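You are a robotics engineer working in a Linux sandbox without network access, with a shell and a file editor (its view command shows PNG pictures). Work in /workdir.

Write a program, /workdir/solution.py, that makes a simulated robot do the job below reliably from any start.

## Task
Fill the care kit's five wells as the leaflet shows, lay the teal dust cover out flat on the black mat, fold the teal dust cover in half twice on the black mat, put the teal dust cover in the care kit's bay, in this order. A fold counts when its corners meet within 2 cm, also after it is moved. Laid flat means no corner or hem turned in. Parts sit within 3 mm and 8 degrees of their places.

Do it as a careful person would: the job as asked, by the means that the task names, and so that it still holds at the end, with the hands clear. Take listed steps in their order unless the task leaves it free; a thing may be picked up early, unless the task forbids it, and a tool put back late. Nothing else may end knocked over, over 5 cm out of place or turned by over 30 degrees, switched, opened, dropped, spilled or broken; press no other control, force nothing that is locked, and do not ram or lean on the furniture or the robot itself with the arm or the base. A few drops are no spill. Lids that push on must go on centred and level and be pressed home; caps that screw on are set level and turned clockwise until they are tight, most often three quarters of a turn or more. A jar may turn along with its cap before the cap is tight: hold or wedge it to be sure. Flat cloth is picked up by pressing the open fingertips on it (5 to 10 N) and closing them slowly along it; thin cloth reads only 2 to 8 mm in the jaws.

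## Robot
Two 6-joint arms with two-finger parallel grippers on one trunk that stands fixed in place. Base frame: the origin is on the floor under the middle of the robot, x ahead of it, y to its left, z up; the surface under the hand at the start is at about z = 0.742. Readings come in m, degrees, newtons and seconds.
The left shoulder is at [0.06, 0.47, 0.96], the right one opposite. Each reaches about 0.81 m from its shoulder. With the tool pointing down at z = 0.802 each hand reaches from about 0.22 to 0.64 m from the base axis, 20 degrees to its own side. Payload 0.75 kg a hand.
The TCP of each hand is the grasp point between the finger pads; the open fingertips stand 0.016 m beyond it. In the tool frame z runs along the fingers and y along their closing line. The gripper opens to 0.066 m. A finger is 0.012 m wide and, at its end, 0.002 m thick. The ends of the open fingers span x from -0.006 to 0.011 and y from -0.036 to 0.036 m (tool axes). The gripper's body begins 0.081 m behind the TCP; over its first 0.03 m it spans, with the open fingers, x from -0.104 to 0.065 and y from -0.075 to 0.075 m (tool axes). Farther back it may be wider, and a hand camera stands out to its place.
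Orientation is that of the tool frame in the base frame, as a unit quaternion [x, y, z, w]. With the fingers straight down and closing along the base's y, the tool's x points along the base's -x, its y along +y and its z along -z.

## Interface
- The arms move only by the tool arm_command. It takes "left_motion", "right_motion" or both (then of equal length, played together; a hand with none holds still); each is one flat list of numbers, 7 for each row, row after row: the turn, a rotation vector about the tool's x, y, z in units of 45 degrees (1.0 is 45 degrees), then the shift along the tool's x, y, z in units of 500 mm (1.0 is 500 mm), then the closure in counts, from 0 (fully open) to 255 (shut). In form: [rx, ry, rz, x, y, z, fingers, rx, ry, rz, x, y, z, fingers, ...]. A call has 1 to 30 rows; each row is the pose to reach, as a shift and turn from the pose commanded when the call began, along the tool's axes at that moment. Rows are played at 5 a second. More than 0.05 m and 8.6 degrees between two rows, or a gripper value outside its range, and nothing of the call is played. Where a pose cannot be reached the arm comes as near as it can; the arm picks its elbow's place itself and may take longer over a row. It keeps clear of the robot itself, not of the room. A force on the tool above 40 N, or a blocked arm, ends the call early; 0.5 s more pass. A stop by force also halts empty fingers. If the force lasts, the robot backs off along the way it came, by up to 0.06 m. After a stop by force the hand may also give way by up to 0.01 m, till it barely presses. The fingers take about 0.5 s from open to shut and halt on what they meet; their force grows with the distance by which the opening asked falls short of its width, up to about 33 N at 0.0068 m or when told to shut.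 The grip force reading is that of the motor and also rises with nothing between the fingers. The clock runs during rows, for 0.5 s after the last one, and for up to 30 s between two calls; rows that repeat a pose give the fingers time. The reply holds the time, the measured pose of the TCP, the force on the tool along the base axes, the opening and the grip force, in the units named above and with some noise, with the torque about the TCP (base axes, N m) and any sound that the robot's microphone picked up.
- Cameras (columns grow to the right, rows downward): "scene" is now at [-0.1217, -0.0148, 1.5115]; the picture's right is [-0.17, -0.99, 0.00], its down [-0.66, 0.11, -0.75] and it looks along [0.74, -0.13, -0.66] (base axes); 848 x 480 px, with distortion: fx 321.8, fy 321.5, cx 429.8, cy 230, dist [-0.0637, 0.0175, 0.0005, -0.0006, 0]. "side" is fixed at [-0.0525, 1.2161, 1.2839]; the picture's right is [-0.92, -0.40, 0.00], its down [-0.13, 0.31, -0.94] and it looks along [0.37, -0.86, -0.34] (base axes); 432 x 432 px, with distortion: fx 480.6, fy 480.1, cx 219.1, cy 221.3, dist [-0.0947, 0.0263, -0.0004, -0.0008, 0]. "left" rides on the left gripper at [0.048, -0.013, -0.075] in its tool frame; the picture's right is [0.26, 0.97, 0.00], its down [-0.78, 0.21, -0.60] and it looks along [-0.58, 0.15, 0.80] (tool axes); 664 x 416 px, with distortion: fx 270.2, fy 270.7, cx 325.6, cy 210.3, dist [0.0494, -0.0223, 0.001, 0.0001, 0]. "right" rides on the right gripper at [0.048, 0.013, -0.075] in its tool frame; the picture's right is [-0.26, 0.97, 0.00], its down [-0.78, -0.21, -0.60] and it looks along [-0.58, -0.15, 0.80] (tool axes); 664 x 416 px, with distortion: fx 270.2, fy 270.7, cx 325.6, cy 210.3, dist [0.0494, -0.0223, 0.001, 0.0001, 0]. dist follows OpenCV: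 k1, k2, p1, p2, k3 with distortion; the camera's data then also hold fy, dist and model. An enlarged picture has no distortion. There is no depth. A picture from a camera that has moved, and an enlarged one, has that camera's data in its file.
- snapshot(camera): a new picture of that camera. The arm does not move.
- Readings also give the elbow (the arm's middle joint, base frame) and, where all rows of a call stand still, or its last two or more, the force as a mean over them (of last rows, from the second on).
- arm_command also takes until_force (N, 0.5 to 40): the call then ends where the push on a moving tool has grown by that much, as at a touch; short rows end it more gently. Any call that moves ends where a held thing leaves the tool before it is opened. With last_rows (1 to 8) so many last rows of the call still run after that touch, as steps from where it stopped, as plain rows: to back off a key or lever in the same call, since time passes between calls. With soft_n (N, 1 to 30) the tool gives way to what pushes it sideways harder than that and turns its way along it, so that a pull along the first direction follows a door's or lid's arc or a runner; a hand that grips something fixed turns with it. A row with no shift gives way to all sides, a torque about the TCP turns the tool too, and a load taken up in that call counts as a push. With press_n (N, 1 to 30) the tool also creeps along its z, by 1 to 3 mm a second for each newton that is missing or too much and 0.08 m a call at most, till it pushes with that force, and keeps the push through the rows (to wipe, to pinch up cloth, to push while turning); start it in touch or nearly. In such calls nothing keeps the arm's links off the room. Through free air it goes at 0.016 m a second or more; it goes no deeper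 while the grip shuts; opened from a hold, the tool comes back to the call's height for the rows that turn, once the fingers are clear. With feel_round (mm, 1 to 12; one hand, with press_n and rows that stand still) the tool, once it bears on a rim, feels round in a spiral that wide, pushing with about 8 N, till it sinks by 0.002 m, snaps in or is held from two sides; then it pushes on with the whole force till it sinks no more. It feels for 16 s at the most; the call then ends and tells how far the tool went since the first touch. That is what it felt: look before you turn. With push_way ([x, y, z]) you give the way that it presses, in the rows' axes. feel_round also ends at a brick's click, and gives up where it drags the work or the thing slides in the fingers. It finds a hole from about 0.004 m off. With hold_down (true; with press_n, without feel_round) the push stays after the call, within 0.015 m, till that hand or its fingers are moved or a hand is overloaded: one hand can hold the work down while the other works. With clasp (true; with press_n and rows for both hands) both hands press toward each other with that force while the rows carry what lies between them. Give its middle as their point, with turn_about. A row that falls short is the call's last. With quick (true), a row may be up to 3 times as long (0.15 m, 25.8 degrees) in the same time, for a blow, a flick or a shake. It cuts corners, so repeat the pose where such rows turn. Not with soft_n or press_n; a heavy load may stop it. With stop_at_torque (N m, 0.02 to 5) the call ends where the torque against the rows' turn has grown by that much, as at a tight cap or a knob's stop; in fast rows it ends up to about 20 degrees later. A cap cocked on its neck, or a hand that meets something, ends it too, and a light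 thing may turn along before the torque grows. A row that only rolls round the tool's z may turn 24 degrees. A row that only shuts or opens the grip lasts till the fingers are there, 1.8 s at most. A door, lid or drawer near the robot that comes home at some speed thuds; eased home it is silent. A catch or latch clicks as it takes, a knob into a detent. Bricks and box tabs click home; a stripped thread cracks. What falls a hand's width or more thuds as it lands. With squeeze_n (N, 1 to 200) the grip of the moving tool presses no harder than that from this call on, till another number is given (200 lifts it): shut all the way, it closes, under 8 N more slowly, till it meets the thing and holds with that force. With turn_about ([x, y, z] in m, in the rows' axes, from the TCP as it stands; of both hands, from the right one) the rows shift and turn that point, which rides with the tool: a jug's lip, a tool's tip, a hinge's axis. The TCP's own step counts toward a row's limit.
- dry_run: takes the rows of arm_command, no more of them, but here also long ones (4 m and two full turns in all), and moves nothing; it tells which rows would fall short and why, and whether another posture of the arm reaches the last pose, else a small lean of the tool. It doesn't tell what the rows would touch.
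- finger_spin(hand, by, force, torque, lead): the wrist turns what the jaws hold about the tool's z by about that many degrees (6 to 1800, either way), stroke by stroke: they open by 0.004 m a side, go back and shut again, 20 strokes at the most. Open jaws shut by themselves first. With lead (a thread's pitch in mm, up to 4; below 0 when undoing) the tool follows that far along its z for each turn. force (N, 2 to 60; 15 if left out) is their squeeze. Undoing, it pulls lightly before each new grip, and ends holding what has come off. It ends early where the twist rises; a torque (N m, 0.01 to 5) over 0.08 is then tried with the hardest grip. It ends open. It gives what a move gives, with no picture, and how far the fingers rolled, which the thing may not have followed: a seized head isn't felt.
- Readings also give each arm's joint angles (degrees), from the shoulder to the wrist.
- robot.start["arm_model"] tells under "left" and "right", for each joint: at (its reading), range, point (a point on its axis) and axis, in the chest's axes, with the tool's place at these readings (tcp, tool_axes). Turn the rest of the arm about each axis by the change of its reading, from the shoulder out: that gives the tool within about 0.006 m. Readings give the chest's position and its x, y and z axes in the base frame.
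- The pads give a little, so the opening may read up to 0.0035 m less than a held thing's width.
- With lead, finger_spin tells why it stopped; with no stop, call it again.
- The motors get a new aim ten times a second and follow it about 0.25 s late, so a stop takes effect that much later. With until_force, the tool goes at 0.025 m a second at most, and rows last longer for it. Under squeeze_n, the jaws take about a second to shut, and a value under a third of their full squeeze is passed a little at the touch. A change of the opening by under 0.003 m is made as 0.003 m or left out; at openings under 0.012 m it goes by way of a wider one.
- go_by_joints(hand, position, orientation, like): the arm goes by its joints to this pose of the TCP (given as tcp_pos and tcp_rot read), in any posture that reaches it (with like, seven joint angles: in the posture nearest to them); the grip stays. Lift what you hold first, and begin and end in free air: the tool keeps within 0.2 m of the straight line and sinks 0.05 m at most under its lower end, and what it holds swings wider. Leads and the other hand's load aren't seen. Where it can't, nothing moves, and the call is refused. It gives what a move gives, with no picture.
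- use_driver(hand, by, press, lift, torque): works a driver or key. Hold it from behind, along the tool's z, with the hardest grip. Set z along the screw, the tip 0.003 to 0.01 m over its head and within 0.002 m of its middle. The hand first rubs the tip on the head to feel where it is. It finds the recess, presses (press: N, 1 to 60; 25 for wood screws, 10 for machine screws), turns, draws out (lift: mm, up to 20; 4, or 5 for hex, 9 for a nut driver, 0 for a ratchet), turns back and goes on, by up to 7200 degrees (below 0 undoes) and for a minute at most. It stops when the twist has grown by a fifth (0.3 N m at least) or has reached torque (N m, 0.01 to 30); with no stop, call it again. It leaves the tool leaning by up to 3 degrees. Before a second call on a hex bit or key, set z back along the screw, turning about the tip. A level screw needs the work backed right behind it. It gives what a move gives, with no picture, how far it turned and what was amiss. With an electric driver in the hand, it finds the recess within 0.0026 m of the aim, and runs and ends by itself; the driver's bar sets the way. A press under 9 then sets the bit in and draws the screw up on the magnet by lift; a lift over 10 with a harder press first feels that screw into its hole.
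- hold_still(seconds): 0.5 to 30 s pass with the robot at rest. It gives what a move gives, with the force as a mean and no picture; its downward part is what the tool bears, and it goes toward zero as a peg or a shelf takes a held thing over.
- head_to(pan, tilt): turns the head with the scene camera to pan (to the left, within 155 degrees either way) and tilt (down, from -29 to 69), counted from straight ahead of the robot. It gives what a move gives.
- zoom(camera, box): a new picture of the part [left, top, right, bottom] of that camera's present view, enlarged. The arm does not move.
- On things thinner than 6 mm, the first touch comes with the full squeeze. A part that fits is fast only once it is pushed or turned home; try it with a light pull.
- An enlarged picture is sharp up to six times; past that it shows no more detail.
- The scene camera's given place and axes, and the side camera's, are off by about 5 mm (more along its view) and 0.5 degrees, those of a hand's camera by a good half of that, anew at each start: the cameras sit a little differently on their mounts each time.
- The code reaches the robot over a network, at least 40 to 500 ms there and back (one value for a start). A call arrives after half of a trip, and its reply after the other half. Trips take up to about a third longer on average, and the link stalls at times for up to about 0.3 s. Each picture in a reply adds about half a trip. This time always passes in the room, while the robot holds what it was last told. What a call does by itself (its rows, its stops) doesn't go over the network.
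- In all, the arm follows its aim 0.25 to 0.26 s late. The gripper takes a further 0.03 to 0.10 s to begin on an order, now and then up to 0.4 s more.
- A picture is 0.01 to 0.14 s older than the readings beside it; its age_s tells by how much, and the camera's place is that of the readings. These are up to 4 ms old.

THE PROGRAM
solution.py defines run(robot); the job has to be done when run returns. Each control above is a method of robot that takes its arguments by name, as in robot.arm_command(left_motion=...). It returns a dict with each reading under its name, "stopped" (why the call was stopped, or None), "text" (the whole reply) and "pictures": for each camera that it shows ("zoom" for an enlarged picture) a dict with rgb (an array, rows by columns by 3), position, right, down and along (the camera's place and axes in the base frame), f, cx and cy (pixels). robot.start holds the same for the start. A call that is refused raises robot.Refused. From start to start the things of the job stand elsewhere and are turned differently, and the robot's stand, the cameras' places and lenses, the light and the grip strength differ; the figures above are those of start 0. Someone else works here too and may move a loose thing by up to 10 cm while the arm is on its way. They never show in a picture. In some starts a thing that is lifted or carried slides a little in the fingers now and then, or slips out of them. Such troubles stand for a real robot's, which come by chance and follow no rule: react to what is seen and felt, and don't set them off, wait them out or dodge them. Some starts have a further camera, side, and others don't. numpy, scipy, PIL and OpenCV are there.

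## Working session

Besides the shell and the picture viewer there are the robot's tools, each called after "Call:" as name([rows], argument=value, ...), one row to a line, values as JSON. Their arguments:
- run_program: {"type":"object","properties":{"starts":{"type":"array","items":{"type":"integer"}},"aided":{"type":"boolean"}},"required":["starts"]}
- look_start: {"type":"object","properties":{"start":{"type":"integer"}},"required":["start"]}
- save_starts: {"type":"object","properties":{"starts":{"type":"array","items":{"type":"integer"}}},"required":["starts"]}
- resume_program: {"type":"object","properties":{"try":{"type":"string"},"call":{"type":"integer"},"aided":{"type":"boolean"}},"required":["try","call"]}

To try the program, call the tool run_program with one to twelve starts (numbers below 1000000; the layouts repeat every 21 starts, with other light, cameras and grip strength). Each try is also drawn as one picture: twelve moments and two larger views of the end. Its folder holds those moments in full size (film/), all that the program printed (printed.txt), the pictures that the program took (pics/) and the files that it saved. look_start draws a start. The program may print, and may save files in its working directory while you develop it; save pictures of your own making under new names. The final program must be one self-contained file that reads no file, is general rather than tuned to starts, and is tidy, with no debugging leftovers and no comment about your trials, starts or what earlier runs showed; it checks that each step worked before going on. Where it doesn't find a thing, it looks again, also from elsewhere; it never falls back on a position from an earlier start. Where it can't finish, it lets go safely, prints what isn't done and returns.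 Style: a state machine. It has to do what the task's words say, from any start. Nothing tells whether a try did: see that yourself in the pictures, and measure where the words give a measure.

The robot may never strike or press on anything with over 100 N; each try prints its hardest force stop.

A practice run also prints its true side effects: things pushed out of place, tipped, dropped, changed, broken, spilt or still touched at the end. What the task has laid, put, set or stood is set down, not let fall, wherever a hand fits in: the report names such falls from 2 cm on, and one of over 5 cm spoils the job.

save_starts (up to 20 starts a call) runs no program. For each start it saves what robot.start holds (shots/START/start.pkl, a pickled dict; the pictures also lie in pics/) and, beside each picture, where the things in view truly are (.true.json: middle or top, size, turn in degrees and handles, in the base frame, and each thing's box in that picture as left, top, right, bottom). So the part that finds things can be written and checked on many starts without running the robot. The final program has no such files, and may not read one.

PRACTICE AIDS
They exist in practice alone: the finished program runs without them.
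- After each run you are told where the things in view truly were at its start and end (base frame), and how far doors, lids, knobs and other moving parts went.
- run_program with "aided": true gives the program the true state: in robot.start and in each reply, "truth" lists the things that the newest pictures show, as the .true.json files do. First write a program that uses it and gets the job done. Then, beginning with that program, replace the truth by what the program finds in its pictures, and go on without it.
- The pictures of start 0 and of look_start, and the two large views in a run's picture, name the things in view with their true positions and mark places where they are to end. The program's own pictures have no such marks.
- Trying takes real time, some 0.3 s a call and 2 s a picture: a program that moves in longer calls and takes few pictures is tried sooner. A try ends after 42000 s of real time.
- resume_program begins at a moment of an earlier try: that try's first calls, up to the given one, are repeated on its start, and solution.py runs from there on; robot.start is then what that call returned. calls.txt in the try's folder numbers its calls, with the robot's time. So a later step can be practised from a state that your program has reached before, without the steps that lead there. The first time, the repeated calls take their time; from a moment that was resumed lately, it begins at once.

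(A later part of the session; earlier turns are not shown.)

```bash
cd /workdir/dev; wc -l p*.py devkit.py exp34.py; cat exp34.py; cat mk.sh
```

```text
   167 p1_base.py
   324 p2_arm.py
   181 p3_survey.py
   138 p4_plan.py
   238 p5_items.py
   157 p6_cloth.py
   119 p7_moves.py
   201 p7_pinch.py
   644 p8_job.py
    12 pk.py
   165 devkit.py
    82 exp34.py
  2428 total
ANG=12; OVER=.03; HD=-117; FINAL=0
def sgn(self): return 1 if self.mat.centre[1]>0 else -1
def roles(self): return ('left','right') if sgn(self)>0 else ('right','left')   # corner hand, crease hand
def drape2(self,goal,back,turn):
    rig=self.rig; start=(rig['left'].tip+rig['right'].tip)[:2]/2
    carry(rig,held_path(rig,self.pinches,[(start,.1,0)]),.1); hook('half',self)
    for p in self.pinches.values(): p.tilt=0
    carry(rig,held_path(rig,self.pinches,[(start,.18,0),(start/2+goal/2+.09*back,.18,turn/2),(goal+.2*back,.175,turn)]),.11)
    rig.wait(.6); hook('hanging',self)
    steps=((.2,.16),(.19,.143),(.16,.127),(.115,.105),(.065,.072),(.024,.034),(.007,.013),(0,.007))
    carry(rig,held_path(rig,self.pinches,[(goal+a*back,z,turn) for a,z in steps]),.08); gaps(self,'laid')
def fold_once(self):
    cloth,(x,y),s=self.cloth,self.mat.centre,sgn(self)
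    box,corners,options=cloth.box(),cloth.corners(),{}
    across,along=unit(box[1]-box[0]),unit(box[0]-box[3])
    for name,ends in zip(HANDS,(corners[:2],corners[:1:-1])):
        out=SIDE[name]*along
        hems=[cloth.edge(end-.06*out,sign*across) for end,sign in zip(ends,(-1,1))]
        middle=cloth.edge(np.mean(hems,0)+.06*out+.002*across,out)
        options[name]=[p for p in pinch_options(self.rig[name],middle-.014*out,heading(across),.052,(1,1),0,self.blocks) if wrap(p.azimuth)*s>0]
    self.pinches=self.take_best(options)
    if self.pinches is None: return 'inspect'
    hook('ridge',self,self.pinches)
    far,near=roles(self); line=self.pinches[far].point-self.pinches[near].point
    ey=way(ANG*s); ex=s*normal_of(ey)
    corner=np.array([x-.23-OVER,.15*s])
    drape2(self,corner-.143*ex+(.016+length(line)/2)*ey,ex,ANG*s-heading(line))
    return 'take_corner'
Job.fold_once=fold_once
def corner_axes(s,hd,roll,dip=45): return attitude(hd*s,90-dip)@rot([0,0,-s*math.radians(90-roll)])
def flat(tip,A,opening): return tip_pose(np.asarray(tip)+A[:,1]*np.sign(A[2,1])*opening/2,A)
def strip_pic(self,tag):
    keep(self,self.rig.enlarge(at([[.21,-.1],[.21,.3],[.7,-.1],[.7,.3]],MAT_Z)*[1,sgn(self),1]),tag)
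def take_corner(self):
    rig,s=self.rig,sgn(self); h,k=roles(self); arm=rig[h]
    M=rig[k].tip[:2]; ey=unit(arm.tip[:2]-M); ex=s*normal_of(ey)
    let_go(rig,{h:-ex},.04)
    rig.move({k:[tip_pose(rig[k].tip,rot(at(ey,0)*s*math.radians(12))@rig[k].pose[1])]})
    C=M-.016*ey+.145*ex; G=C+.018*ey-.018*ex; print('C',C,'G',G,corners_txt(rig.robot)); edge=self.mat.centre[0]-.23
    A=corner_axes(s,HD,0); out=np.array([0,.06*s]); W=.056; U=np.array([edge-.024,G[1]])
    travel(rig,{h:flat(at(U+out,MAT_Z+.04),A,W)},self.blocks,W)
    keep(self,rig.look(h),'eye'); strip_pic(self,'strip')
    rig.move({h:[flat(at(U+out,MAT_Z-.022),A,W),flat(at(U,MAT_Z-.022),A,W)]},.07); status(rig,h,flat(at(U,MAT_Z-.022),A,W),'under')
    keep(self,rig.look(h),'under')
    rig.move({h:[flat(at(G,MAT_Z+.001),A,W)]},.04); keep(self,rig.look(h),'up')
    rig.move({h:[flat(at(G,MAT_Z+.003),A,0)]},.03,opening=0.); rig.jaws([h],0.)
    status(rig,h,flat(at(G,MAT_Z),A,0),'shut'); keep(self,rig.look(h),'shut'); gaps(self,'gripped')
    self.F=M,ex,ey,G
    return 'fold_twice'
Job.take_corner=take_corner
def fold_twice(self):
    rig,s=self.rig,sgn(self); h,k=roles(self); M,ex,ey,G=self.F; az0=azimuth_of(rig[k].pose[1]); g=np.array([(G-M)@ey,(G-M)@ex]); x,y=self.mat.centre
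    def pose(m,z,hang,u):
        turn=u-heading(ey); e=way(u); n=s*normal_of(e)
        return {k:leaned(rig[k],at(m,MAT_Z+z),rot(at(e,0)*s*math.radians(12+26*min(1,1.6*hang)))@attitude(az0+turn+s*80*hang),.585),
                h:leaned(rig[h],at(m+g[0]*(1-hang)*e+(g[1]-.004*hang)*n,MAT_Z+z),corner_axes(s,HD+s*turn,90*hang,45+3*hang),.585)}
    def go(steps,v=.11):
        P=[pose(np.array(m),*r) for m,*r in steps]; carry(rig,{n:[p[n] for p in P] for n in HANDS},v)
    u0=heading(ey); y0=M[1]; y1=.0*s
    go([(M+[.01,0],.035,0,u0),(M+[.035,0],.1,.25,u0),(M+[.035,0],.2,.75,u0),(M+[.01,0],.32,1,u0),(M+[-.02,0],.42,1,u0),((x-.27,y1),.47,1,0)],.13)
    rig.wait(.8); go([((x-.275,y1),.36,1,0)]); gaps(self,'hung')
    keep(self,rig.enlarge(np.array([[.2,y1-.1*s,1.12],[.2,y1+.25*s,1.12],[.25,y1,.72]])),'hung')
    go([((x-.17,y1),.31,1,0),((x-.05,y1),.245,1,0),((x+.075,y1),.195,1,0)]); rig.wait(.5); gaps(self,'drawn'); strip_pic(self,'drawn')
    C=own(rig.robot); tail=C[np.argsort(C[:,2])[:2],:2].mean(0); print('tail',C)
    goal=tail+[.016,-.143*s]; r=.204; O=goal+[r,0]
    go([((O[0]-.02,(y1+goal[1])/2),.19,1,0)]+[(O-[r*math.sin(math.radians(a))*q,0],r*math.cos(math.radians(a))*q+.008,hang,0) for a,q,hang in((20,.93,.95),(38,.93,.75),(56,.94,.5),(72,.97,.25),(83,.99,.08),(89,1,0))],.085)
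    gaps(self,'landed'); print('goal',goal,'tips',rig[k].tip,rig[h].tip); strip_pic(self,'landed'); keep(self,rig.look(h),'landedh')
    tip,A=rig[h].tip,rig[h].pose[1]; out=-at(unit(A[:2,2]),0)
    rig.move({h:[flat(tip,A,.016)]},.02,opening=.016)
    rig.move({h:[flat(tip+.035*out,A,.016),flat(tip+.05*out+.05*UP,A,.016)]},.05)
    let_go(rig,{k:np.array([0,-s])},.045); self.park(); strip_pic(self,'packet'); gaps(self,'packet')
    return None
Job.fold_twice=fold_twice
def run(robot):
    global JOB
    spy,job,rig=quick_setup(robot); JOB=job; PICS.clear()
    if robot.start['t']==0:
        job.blocks=dev_blocks(job); drive(job,'inspect',spy.t+330,('smooth',))
        if not job.lies_flat(job.cloth): return
        state='smooth'
    else: rig.look('scene'); state=job.kw['state']
    drive(job,state,spy.t+200,('recover','inspect'))
#!/bin/sh
cd /workdir/dev; cat p[0-8]*.py devkit.py "$@" > ../solution.py; python3 -m py_compile ../solution.py && echo built
```

```bash
cd /workdir/dev; cat p8_job.py
```

```text
# ---------------------------------------------------------------- the job

# The second fold, from the middle of the strip's crease. For the right hand: out toward the hems (m), share of the way
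# to the far end, rise (m), swing and tilt (degrees). For the left hand's rail: out toward the hems, and back from the end.
JIB_SWING = ((0.032, -0.83, 0.085, -60, 0), (0.081, -0.48, 0.148, -30, 0), (0.116, 0.0, 0.155, 0, 10), (0.112, 0.46, 0.13, 35, 25))
JIB_LANDING = ((0.066, 0.79, 0.098, 70, 40), (0.022, 0.93, 0.065, 90, 40), (0.008, 0.97, 0.035, 90, 35), (0.004, 0.985, 0.015, 90, 25))
RAIL = ((0.075, 0.03), (0.11, 0.03), (0.14, 0.025), (0.175, 0.012))


class Job:
    def __init__(self, robot):
        self.rig = Rig(robot)
        self.mat = None
        self.blocks = []
        self.holder = None
        self.lays = self.rounds = 0
        self.span = self.azimuths = None
        self.cloth = None
        self.missed = []
        self.kit, self.leaflet, self.heap_block = None, [], []
        self.places, self.packed, self.tries = {}, set(), collections.Counter()
        self.number = self.move = self.load = self.direction = self.pinches = None

    def rest_pose(self, name):
        arm = self.rig[name]
        bearing = SIDE[name] * 30
        return at(arm.shoulder[:2] + 0.28 * way(bearing), 1.06), attitude(bearing)

    def survey(self):
        rig = self.rig
        for name in HANDS:
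            rig.jump(name, rig[name].posture(*self.rest_pose(name)))
        for pan, tilt in ((0, 48), (-15, 44), (15, 44), (0, 56)):
            rig.turn_head(pan, tilt)
            mat = find_mat(rig.look("scene"))
            if mat is None:
                continue
            camera = rig.enlarge(at(mat.outline(0.04), MAT_Z))
            fitted = fit_head(camera, mat)
            if fitted is not None:
                true, self.mat = fitted
                rig.head_turn, rig.head_shift = camera.axes.T @ true.axes, (true.pos - camera.pos) @ camera.axes
                rig.head = rig.head.placed(true.axes, true.pos)
                return "calibrate"
        raise Trouble("the black mat is not in sight")

    def calibrate(self):
        rig = self.rig
        for name in HANDS:
            arm, cameras = rig[name], []
            for attempt in range(3):
                for q, _ in lookouts(arm, self.mat, 10 if attempt == 0 else 6, attempt):
                    rig.jump(name, q)
                    cameras.append(rig.look(name))
                misfit = fit_arm(arm, self.mat, cameras)
                if misfit < 0.5:
                    break
            else:
                raise Trouble(f"the {name} arm could not be calibrated")
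            print(f"{name} arm calibrated to {misfit:.2f} px")
            rig.jump(name, arm.posture(*self.rest_pose(name)))
        return "next_item"

    def resting(self, names):
        """The rest poses of those of these hands that are elsewhere."""
        return {name: self.rest_pose(name) for name in names if length(self.rig[name].pose[0] - self.rest_pose(name)[0]) > 0.04}

    def park(self, names=HANDS):
        if self.resting(names):
            travel(self.rig, self.resting(names), self.blocks)

    # ------------------------------------------------------------ filling the wells

    def on_table(self, point):
        x, y = self.mat.local(point)
        return -0.24 < x < 0.42 and abs(y) < 0.7 and all(block.aside(np.asarray(point)) > 0 for block in self.leaflet)

    def base_at(self, point):
        """The height of what would bear a thing here; None off the table."""
        if not self.on_table(point):
            return None
        if self.kit.block.aside(point) < 0:
            return FLOOR_Z if (point[:2] - self.kit.centre) @ self.kit.axes[0] > 0.035 else WELL_Z + 0.002
        return MAT_Z if (abs(self.mat.local(point)) < MAT_HALF).all() else TABLE_Z

    def around(self, number):
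        """All that stands on the table, but for this item and the case."""
        return self.leaflet + self.heap_block + [block_of(ITEMS[k], place) for k, place in self.places.items() if k != number]

    def screens(self, kit):
        return [hull_points(ITEMS[k], kit.seat(k), WELL_Z - FLOOR_Z + 0.004) for k in self.packed]

    def see_half(self, side):
        corners = self.mat.place([[x, side * y] for x in (-0.24, 0.27) for y in (-0.1, 0.66)])
        return self.rig.enlarge(np.vstack([at(corners, TABLE_Z), at(corners, TABLE_Z + 0.08)]))

    def see_kit(self):
        """Finds the case; returns the picture that shows it."""
        for side in (-1, 1, -1):
            camera = self.see_half(side)
            for guess in filter(None, (find_kit(camera, self.on_table), self.kit)):
                kit, shares = fit_kit(camera, guess, self.screens(guess))
                if shares.sum() > 1.2:
                    self.kit = kit
                    hook("kit", self, camera, shares)
                    return camera
        raise Trouble("the care kit is not in sight")

    def seated(self, camera, number):
        item, seat = ITEMS[number], self.kit.seat(number)
        sighting = sight_near(camera, item, seat, 0.0)
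        if sighting is None:
            return False
        place, share = fit_place(item, [sighting], seat, np.diag([0.0007, 0.0007, 0.01]))
        hook("seated", self, number, place.foot - seat.foot, share)
        return share > 0.3 and length(place.foot - seat.foot) < 0.007

    def see_table(self):
        """Finds the leaflet, the case, the containers and the heap of the dust cover."""
        self.leaflet = self.leaflet or find_leaflet(self.rig.head, self.mat)
        cameras = [self.see_kit()]
        self.packed = {k for k in range(len(ITEMS)) if self.seated(cameras[0], k)}
        self.places = {k: self.kit.seat(k) for k in self.packed}
        if len(self.packed) < len(ITEMS):
            cameras.append(self.see_half(1))
            hook("left", self, cameras[1])
            self.see_items(cameras)
            heaps = [find_cloth(camera) for camera in cameras]
            self.heap_block = [Heap(heap) for heap in heaps if heap is not None]
        else:
            self.heap_block = []
        self.blocks = self.around(None) + [self.kit.block]

    def see_items(self, cameras):
        for k in set(range(len(ITEMS))) - set(self.places):
            fits = [fit for fit in (find_item(camera, ITEMS[k], self.base_at) for camera in cameras) if fit]
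            if fits:
                self.places[k] = max(fits, key=lambda fit: fit[0])[1]
                hook("found", self, k, fits)

    def next_item(self):
        self.park()
        self.see_table()
        waiting = [k for k in range(len(ITEMS)) if k not in self.packed and self.tries[k] < 7]
        if not waiting:
            self.heap_block = []
            self.blocks = self.around(None) + [self.kit.block]
            return "inspect"
        self.number = waiting[0]
        self.tries[self.number] += 1
        return "plan_item" if self.number in self.places else "search"

    def search(self):
        """Looks for a container with the hand cameras, from above."""
        rig, (x, y) = self.rig, self.mat.centre
        for name, spot in (("left", (x - 0.1, y + 0.45)), ("left", (x + 0.05, y + 0.3)), ("left", (x, max(y, 0.0))),
                           ("right", (x, min(y, 0.0))), ("right", (x - 0.05, y - 0.4))):
            goal = leaned(rig[name], at(spot, 0.98), attitude(rig[name].bearing(spot), -10))
            travel(rig, {name: goal, **self.resting([OTHER[name]])}, self.blocks, FULL_OPENING)
            self.see_items([rig.look(name)])
            if self.number in self.places:
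                return "plan_item"
        self.tries[self.number] += 3
        raise Trouble(f"the {ITEMS[self.number].name} is not in sight")

    def free_spots(self, item, blocks, cost):
        """Level places with room round them, the cheapest first."""
        spots = Grid(self.mat.centre - [0.17, 0.25], self.mat.centre + [0.14, 0.58], 0.02).xy.reshape(-1, 2)
        room = np.min([block.aside(spots) for block in blocks], 0) - item.radius
        edge = abs((abs(self.mat.local(spots)) - MAT_HALF).max(1)) - item.radius
        costs = np.where((room > 0.025) & (edge > 0.006), cost(spots) + 40 * np.maximum(0.07 - room, 0), np.inf)
        return [at(spots[k], self.base_at(spots[k])) for k in np.argsort(costs)[:24] if costs[k] < np.inf]

    def moves(self):
        """Ways to get the container into its well or nearer to that, the most direct first."""
        item, place, seat = ITEMS[self.number], self.places[self.number], self.kit.seat(self.number)
        arms, others = list(self.rig.arms.values()), self.around(self.number)
        blocks = others + [self.kit.block] * bool(self.kit.block.aside(middle_of(item, place)) > 0)

        def stretch(spots):
            return sum(40 * np.maximum(length(spots - arm.shoulder[:2]) - 0.55, 0) for arm in arms) + 8 * abs(spots[:, 0] - 0.38)

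        if stands(place):
            yield plan_move(arms, item, place, seat, others, True)
        for spot in self.free_spots(item, others + [self.kit.block], stretch):
            move = length(spot - place.foot) > 0.03 and plan_move(arms, item, place, Place(spot, UP), blocks)
            if move and plan_move(arms, item, move.goal, seat, others, True):
                yield move
        near = self.free_spots(item, others + [self.kit.block],
                               lambda spots: 10 * length(spots - [0.38, np.clip(place.foot[1], -0.35, 0.45)]))[::3]
        for spot in near:
            yield plan_move(arms, item, place, Place(spot, UP), blocks)
        for spot, arm in itertools.product(near, arms):
            yield plan_move([arm], item, place, lying(item, spot, arm.bearing(spot) + 180, spot[2]), blocks)

    def plan_item(self):
        self.move = next(filter(None, self.moves()), None)
        if self.move is None:
            self.tries[self.number] += 3
            raise Trouble(f"no hand can take the {ITEMS[self.number].name} where it is")
        hook("plan", self)
        return "grasp"

    def grasp(self):
        """Looks at the container again from just above, and takes it."""
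        rig, move, item, place = self.rig, self.move, ITEMS[self.number], self.places[self.number]
        name, arm, opening = move.name, rig[move.name], clear_opening(item)
        upright_on_base = place.axis[2] > 0.999 and self.kit.block.aside(place.foot) > 0
        sightings = [] if upright_on_base else [sight_near(rig.enlarge(hull_points(item, place), 12), item, place, 0.01)]
        above = block_of(item, place).top + (0.015 if upright_on_base else 0.06)
        hover = lifted(arm, grip_pose(place, move.take, move.height, move.depth), above)
        self.blocks = self.around(None) + [self.kit.block]
        travel(rig, {name: hover, **self.resting([OTHER[name]])}, self.blocks, opening, 0.87)
        camera = rig.look(name)
        sightings.append(sight_near(camera, item, place, 0.01 if upright_on_base else 0.05))
        if None in sightings:
            raise Trouble(f"the {item.name} is no longer where it was")
        if upright_on_base:
            seen, share = fit_place(item, sightings, place, 0.01 * np.eye(3)[:2])
        else:
            seen, share = fit_place(item, sightings, place, 0.02 * np.eye(3), 15 * np.eye(3))
        hook("grasp", self, camera, place, seen, share)
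        if share < 0.3:
            raise Trouble(f"the {item.name} does not stand as it did")
        self.places[self.number] = seen
        if length(middle_of(item, seen) - middle_of(item, place)) > 0.01 or seen.axis @ place.axis < 0.985:
            self.tries[self.number] += 1
            return "plan_item" if self.tries[self.number] < 7 else "next_item"
        pose = grip_pose(seen, swing_onto(place.axis, seen.axis) @ move.take, move.height, move.depth)
        if not rig.move({name: [pose]}, 0.08):
            raise Trouble(f"the hand was stopped at the {item.name}")
        rig.settle({name: pose}, 0.0012, 2)
        for _ in range(2):
            if rig.jaws([name], 0.0, squeeze_n=SQUEEZE):
                break
        if not grips(arm, item):
            self.release(opening)
            raise Slip(f"the fingers missed the {item.name}")
        camera = rig.look(name)
        sighting = sight_near(camera, item, seen, 0.005)
        if upright_on_base and sighting is not None:
            seen = fit_place(item, [sighting], seen, 0.0004 * np.eye(3)[:2])[0]
        self.load = Load(arm, item, seen, camera)
        hook("held", self, camera)
        return "deliver"

    def bring(self, place, axes):
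        """Carries the load to this place in the air."""
        load, name = self.load, self.move.name
        goal = load.pose_for(place, axes)
        goal = leaned(load.arm, goal[0] + goal[1] @ TIP, goal[1], 0.587)
        lowest = load.arm.tip[2] + 0.025
        postures = route(self.rig, {name: goal}, self.around(self.number) + [self.kit.block],
                         lowest + np.arange(0, 0.17, 0.02), load.points)
        carry_along(self.rig, postures)
        if not load.held():
            raise Slip(f"the {load.item.name} has slipped")
        self.rig.arrive(postures)

    def deliver(self):
        """Carries the container to just above its goal, and looks how it sits in the hand."""
        move, load = self.move, self.load
        goal = self.kit.seat(self.number, WELL_Z + 0.032) if move.packs else Place(move.goal.foot + 0.02 * UP, move.goal.axis)
        self.bring(goal, move.put)
        camera = self.rig.look(move.name)
        hook("over", self, camera)
        load.review(camera)
        if not move.packs:
            return "set_down"
        grown = load.item._replace(radius=load.item.radius + 0.0015)
        kit, shares = fit_kit(camera, self.kit, self.screens(self.kit) + [hull_points(grown, load.place, -0.002)])
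        hook("wells", self, kit, shares)
        if shares[self.number] > 0.4 or shares.sum() > 0.8:
            self.kit = kit
            return "insert"
        self.tries[self.number] += 1
        self.bring(Place(self.places[self.number].foot + 0.02 * UP, UP), move.take)
        self.move = move._replace(goal=self.places[self.number], put=move.take, packs=False)
        return "set_down"

    def lower(self, place, rows):
        """Takes the load on to a place just below; returns by how much it stays above it."""
        rig, name = self.rig, self.move.name
        rig.send({name: rig.creep(name, self.load.pose_for(place, self.move.put), rows)})
        hook("lowered", self, place)
        if not self.load.held():
            raise Slip(f"the {self.load.item.name} has slipped")
        return self.load.place.foot[2] - place.foot[2]

    def release(self, opening):
        name, self.load = self.move.name, None
        self.rig.move({name: [self.rig[name].pose]}, opening=opening, squeeze_n=200)

    def set_down(self):
        goal = self.move.goal
        self.lower(Place(goal.foot + 0.006 * UP, goal.axis), 2)
        for depth in (0.002, 0.005):
< truncated lines 299-368 >
..., tips = cloth.hem_corners(), cloth.corners()
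        sides = length(corners - np.roll(corners, -1, 0)) - np.tile(CLOTH, 2)
        blunt = ((corners - tips) * unit(corners - cloth.centre)).sum(1)
        print("flat?", round(cloth.area / CLOTH.prod(), 3), sides.round(3), blunt.round(3), abs(self.mat.local(tips)).max(0).round(3))
        return sides.min() > -0.025 and blunt.max() < 0.0115 and (abs(self.mat.local(tips)) < MAT_HALF).all()

    def inspect(self):
        self.holder = None
        self.park()
        cloth = self.see_cloth("inspect")
        if self.lies_flat(cloth):
            return "smooth"
        self.rounds += 1
        hems = cloth.long_hems()
        print("hems", [round(hem[0], 2) for hem in hems])
        for doubt, *tips in hems:
            pinches = doubt < 1.5 and self.lays < 4 and self.plan_pair(cloth, tips)
            if pinches:
                self.lays += 1
                if not self.take(pinches):
                    return "inspect"
                turn = 90 - heading(pinches["left"].point - pinches["right"].point)
                self.span, self.azimuths = HEM_SPAN, {name: plan.azimuth + turn for name, plan in pinches.items()}
                return "lay_out"
        self.lays = 0
        return "pick_up"

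    def plan_pair(self, cloth, tips):
        """Pinches for the left and the right hand at these two tips, or None."""
        pinches = {}
        for name, tip in zip(HANDS, tips):
            pinches[name] = plan_tip_pinch(self.rig[name], cloth, tip, self.blocks)
        if None in pinches.values():
            return None
        gap = between_hands(*(plan.pose() for plan in pinches.values()))
        return pinches if gap > 0.02 else None

    def take(self, pinches):
        """Pinches the cloth; unless every hand gets hold of it, they all put it down again."""
        if len(pinch(self.rig, pinches, self.blocks)) == len(pinches):
            self.missed = []
            return True
        print("a pinch missed the dust cover")
        self.missed += [plan.point for plan in pinches.values()]
        self.put_down(pinches)
        return False

    def put_down(self, names):
        rig = self.rig
        held = [name for name in names if holds(rig[name])]
        if held:
            rig.move({name: [leaned(rig[name], at(rig[name].tip, MAT_Z + 0.012), rig[name].pose[1], 0.585)] for name in held}, 0.1)
        let_go(rig, dict.fromkeys(names, np.zeros(2)))

    def pick_up(self):
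        """Takes the tip that looks most like a corner."""
        cloth, options = self.cloth, []
        for tip, name in itertools.product(cloth.tips, HANDS):
            plan = plan_tip_pinch(self.rig[name], cloth, tip, self.blocks)
            if plan:
                missed = sum(length(point - plan.point) < 0.03 for point in self.missed)
                options.append((max(tip.angle, 100) / 20 + 10 * tip.clutter + 0.3 * plan.cost + missed, name, plan))
        if not options:
            raise Trouble("no hand can pinch the dust cover where it lies")
        _, name, plan = min(options, key=lambda option: option[0])
        if not self.take({name: plan}):
            return "inspect"
        self.holder = name
        return "trail"

    def trail(self):
        """Lets the cloth hang from one hand and trails it over the mat: what hung lowest is a corner."""
        rig, name = self.rig, self.holder
        arm, side, middle = rig[name], SIDE[name], self.mat.centre
        spot, direction = np.array([middle[0] - 0.1, np.clip(-0.16 * side, middle[1] - 0.17, middle[1] + 0.17)]), way(72 * side)
        azimuth, tip = azimuth_of(arm.pose[1]), arm.tip
        carry(rig, {name: [upright(arm, tip + 0.12 * UP, azimuth), upright(arm, at((tip[:2] + spot) / 2, 1.1), azimuth),
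                           upright(arm, at(spot, 1.27), arm.bearing(spot))]}, 0.18)
        rig.wait(1.0)
        carry(rig, {name: [upright(arm, at(spot + direction * out, z), arm.bearing(spot))
                           for out, z in ((0.1, 1.2), (0.22, 1.09), (0.33, 0.99), (0.44, 0.95))]})
        self.direction = direction
        return "take_tail"

    def tail_of(self, cloth):
        tip = min(cloth.tips, key=lambda tip: tip.point @ self.direction)
        outermost = cloth.points[np.argmin(cloth.points @ self.direction)]
        return tip if (tip.point - outermost) @ self.direction < 0.015 else cloth.tip_at(outermost)

    def take_tail(self):
        """The other hand takes the end that trailed last; if it cannot, that end is to be picked up afresh."""
        rig, other = self.rig, OTHER[self.holder]
        for _ in range(3):
            cloth = self.see_cloth("tail")
            tail = self.tail_of(cloth)
            print("tail", tail, "reach", length(at(tail.point, MAT_Z) - rig[self.holder].tip))
            plan = plan_tip_pinch(rig[other], cloth, tail, self.blocks)
            if plan is None or between_hands(plan.pose(), rig[self.holder].pose) < 0.03:
                break
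            if pinch(rig, {other: plan}, self.blocks):
                self.span, self.azimuths = DIAGONAL_SPAN, {name: -45 * SIDE[name] for name in HANDS}
                return "lay_out"
            let_go(rig, {other: -self.direction})
            self.park([other])
        self.heap(tail.point + 0.28 * self.direction)
        return "inspect"

    def heap(self, place):
        """Sets what the holding hand has down on the mat."""
        name, self.holder = self.holder, None
        arm = self.rig[name]
        place = self.mat.place(np.clip(self.mat.local(place), 0.07 - MAT_HALF, MAT_HALF - 0.07))
        carry(self.rig, {name: [upright(arm, at(place, MAT_Z + 0.04), azimuth_of(arm.pose[1]))]}, 0.16)
        let_go(self.rig, {name: np.zeros(2)}, 0.04)

    def carry_pair(self, steps, speed=0.13):
        """Both hands, level with each other, through steps of (x, y, z, distance between them)."""
        carry(self.rig, {name: [upright(self.rig[name], [x, y + SIDE[name] * apart / 2, z], self.azimuths[name])
                                for x, y, z, apart in steps] for name in HANDS}, speed)

    def lay_out(self):
        """Draws the cloth taut between the hands, lets it down before the table, and trails it over the edge onto the mat.

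        Held by a long hem, it lands flat; held by opposite corners, it lands with a long hem on top.
        """
        rig, (x, y) = self.rig, self.mat.centre - [0, 0.015 * np.sign(self.mat.centre[1]) - 0.005]
        left, right = (rig[name].tip for name in HANDS)
        middle, apart = (left + right) / 2, min(length(left - right), self.span - 0.01)
        self.carry_pair([(middle[0] / 2 + 0.19, (middle[1] + y) / 2, 0.99, apart), (x - 0.13, y, 1.1, apart), (x - 0.21, y, 1.1, apart)])
        while apart < self.span:
            apart = min(apart + 0.02, self.span)
            self.carry_pair([(x - 0.21, y, 1.1, apart)], 0.05)
            reached = length(rig["left"].tip - rig["right"].tip)
            print("   stretch", round(apart, 3), round(reached, 4), rig["left"].force, rig["right"].force)
            if reached < apart - 0.006:
                apart = reached - 0.005
                break
        self.carry_pair([(x - 0.275, y, 1.08, apart), (x - 0.275, y, 1.0, apart)])
        hook("hung", self)
        self.carry_pair([(x + ahead, y, z, apart) for ahead, z in
                         ((-0.18, 0.95), (-0.08, 0.865), (0.02, 0.8), (0.075, 0.77), (0.103, 0.756), (0.112, 0.75))], 0.11)
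        let_go(rig, {name: way(35 * SIDE[name]) for name in HANDS})
        return "inspect"

    # ------------------------------------------------------------ folding and stowing

    def see_folded(self, size, tag):
        """The cloth's outline, which has to be about a rectangle of this size."""
        self.park()
        cloth = self.see_cloth(tag)
        sides = cloth.rectangle()[2]
        if abs(sides - size).max() > 0.07 or not 0.75 < cloth.area / size.prod() < 1.45:
            raise Trouble("the dust cover has come out of its fold")
        return cloth

    def take_best(self, options):
        """Pinches in the best of these ways that keeps the hands apart; returns the pinches, or None after a miss."""
        choices = sorted(itertools.product(*options.values()), key=lambda plans: sum(plan.cost for plan in plans))
        for plans in choices:
            if len(plans) == 1 or between_hands(plans[0].pose(), plans[1].pose(), plans[0].opening) > 0.02:
                pinches = dict(zip(options, plans))
                return pinches if self.take(pinches) else None
        raise Trouble("the hands cannot pinch the dust cover where it lies")

    def smooth(self):
        """Presses down the corners, which curl where they were pinched."""
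        corners = self.cloth.hem_corners()
        spots = corners + 0.013 * (unit(np.roll(corners, 1, 0) - corners) + unit(np.roll(corners, -1, 0) - corners)) / math.sqrt(2)
        dab(self.rig, {"left": spots[1], "right": spots[2]}, self.blocks)
        dab(self.rig, {"left": spots[0], "right": spots[3]})
        hook("stage", self, "smoothed")
        return "fold_once"

    def drape(self, goal, floors=None):
        """Lets the two halves hang from the pinched crease, and draws them out toward the robot till it is at the goal."""
        rig, turn = self.rig, 90 - heading(self.pinches["left"].point - self.pinches["right"].point)
        start = (rig["left"].tip + rig["right"].tip)[:2] / 2
        first = (start, 0.1, 0) if floors is None else (start + [0.11, 0], 0.13, turn)
        carry(rig, held_path(rig, self.pinches, [first]), 0.1)
        hook("half", self)
        carry(rig, held_path(rig, self.pinches, [(goal + [0.208, 0], 0.163, turn)]), 0.1)
        rig.wait(0.6)
        hook("hanging", self)
        steps = ((0.208, 0.139), (0.188, 0.118), (0.138, 0.109), (0.078, 0.079), (0.026, 0.035), (0.007, 0.013), (0.0, 0.007))
        carry(rig, held_path(rig, self.pinches, [(goal + [ahead, 0], rise, turn) for ahead, rise in steps], floors), 0.08)
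        hook("stage", self, "laid")

    def fold_once(self):
        """Both hands pinch up the line midway between the long hems, so that the halves hang level from it."""
        cloth, (x, y) = self.cloth, self.mat.centre
        box, corners, options = cloth.box(), cloth.corners(), {}
        across, along = unit(box[1] - box[0]), unit(box[0] - box[3])
        for name, ends in zip(HANDS, (corners[:2], corners[:1:-1])):
            out = SIDE[name] * along
            hems = [cloth.edge(end - 0.06 * out, sign * across) for end, sign in zip(ends, (-1, 1))]
            middle = cloth.edge(np.mean(hems, 0) + 0.06 * out + 0.002 * across, out)
            options[name] = pinch_options(self.rig[name], middle - 0.014 * out, heading(across), 0.052, (1, 1), 0, self.blocks)
        options["right"] = [plan for plan in options["right"] if wrap(plan.azimuth) < 0]  # leaves the wrist a half turn
        self.pinches = self.take_best(options)
        if self.pinches is None:
            return "inspect"
        hook("ridge", self, self.pinches)
        self.drape(np.array([x - 0.135, np.clip(-0.1, y - 0.015, y + 0.015)]))
        return "fold_twice" if y < -0.05 else "shift_strip"

    def shift_strip(self):
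        """Lays the strip again, with its left half on the mat where the right hand can reach all of that."""
        x, y = self.mat.centre
        self.drape(np.array([x - 0.08, max(-0.11, y - 0.22)]), {"right": 0.045})
        return "fold_twice"

    def fold_twice(self):
        """The right hand keeps its pinch and swings its half over onto the other, like a jib on the strip's middle.

        The left hand's shut fingers lie under the landing half like a rail and draw out along its hem, so that the
        loose corners cannot tuck under.
        """
        rig = self.rig
        start, goal = rig["right"].tip[:2], rig["left"].tip[:2]
        middle, along = (start + goal) / 2, (goal - start) / 2
        across = -normal_of(unit(along))

        def jib(out, share, rise, swing, tilt):
            tip = at(middle + out * across + share * along, MAT_Z + rise)
            return leaned(rig["right"], tip, attitude(heading(across) + swing, tilt), 0.585)

        def rail(out, back, rise=0.016):
            tip = at(goal + out * across - back * unit(along), MAT_Z + rise)
            return leaned(rig["left"], tip, attitude(heading(across), 0, -51), 0.585)

        let_go(rig, {"left": -across}, 0.05)
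        hook("stage", self, "one held")
        rig.move({"left": [rail(0.06, 0.01, 0.08)]}, opening=0.0)
        rig.move({"left": [rail(0.06, RAIL[0][1])]}, 0.08)
        carry(rig, {"right": [jib(*step) for step in JIB_SWING]}, 0.085)
        hook("jib", self, middle, across, along)
        landing = rig.trace({"right": [jib(*step) for step in JIB_LANDING], "left": [rail(*step) for step in RAIL]}, 0.06, 36)
        carry_along(rig, landing, ["right"])
        rig.move({"left": [rail(0.2, -0.02, 0.1)]}, 0.1)
        hook("jib", self, middle, across, along)
        let_go(rig, {"right": -across}, 0.045)
        return "stow"

    def stow(self):
        """The right hand takes the packet by its spine and trails it over the case's rim, so that the corners stay stacked."""
        rig, cloth, opening = self.rig, self.see_folded(PACKET, "packet"), 0.056
        middle, out, sides = cloth.rectangle()
        out = -out * np.sign(out[1])
        near = middle + out * (sides[1] / 2 - 0.04)
        near = np.mean([cloth.edge(near + side * sides[0] / 2, side) for side in (normal_of(out), -normal_of(out))], 0)
        spot = cloth.edge(near + 0.03 * out, out)
        options = pinch_options(rig["right"], spot - out * (opening / 2 - 0.008), heading(out), opening, (4, 0), -1, self.blocks)
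        pinches = self.take_best({"right": (plan for plan in options if abs(wrap(plan.azimuth - 20)) < 90)})
        if pinches is None:
            return "stow"
        hook("stage", self, "scooped")
        start, turn, (x, y) = pinches["right"].shut(), wrap(-90 - heading(out)), self.kit.bay - [0.015, 0]
        steps = [(start + 0.01 * out, 0.07, 0), (start + 0.3 * ([x, y + 0.05] - start) + 0.02 * out, 0.115, turn / 2)]
        steps += [([x, y + aside], rise, turn) for aside, rise in
                  ((0.03, 0.125), (0.0, 0.12), (-0.022, 0.105), (-0.045, 0.072), (-0.062, 0.035), (-0.068, 0.008))]
        carry(rig, held_path(rig, pinches, steps), 0.08)
        hook("stage", self, "laid")
        let_go(rig, {"right": np.zeros(2)}, 0.025)
        self.park()
        hook("bay", self)
        return None

    def recover(self):
        """After a slip: sets down what a hand still holds, and looks afresh."""
        held = [name for name in HANDS if holds(self.rig[name])]
        if len(held) == 1:
            self.holder = held[0]
            let_go(self.rig, {OTHER[held[0]]: np.zeros(2)})
            self.park([OTHER[held[0]]])
            return "trail"
        self.put_down(HANDS)
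        return "inspect"
```

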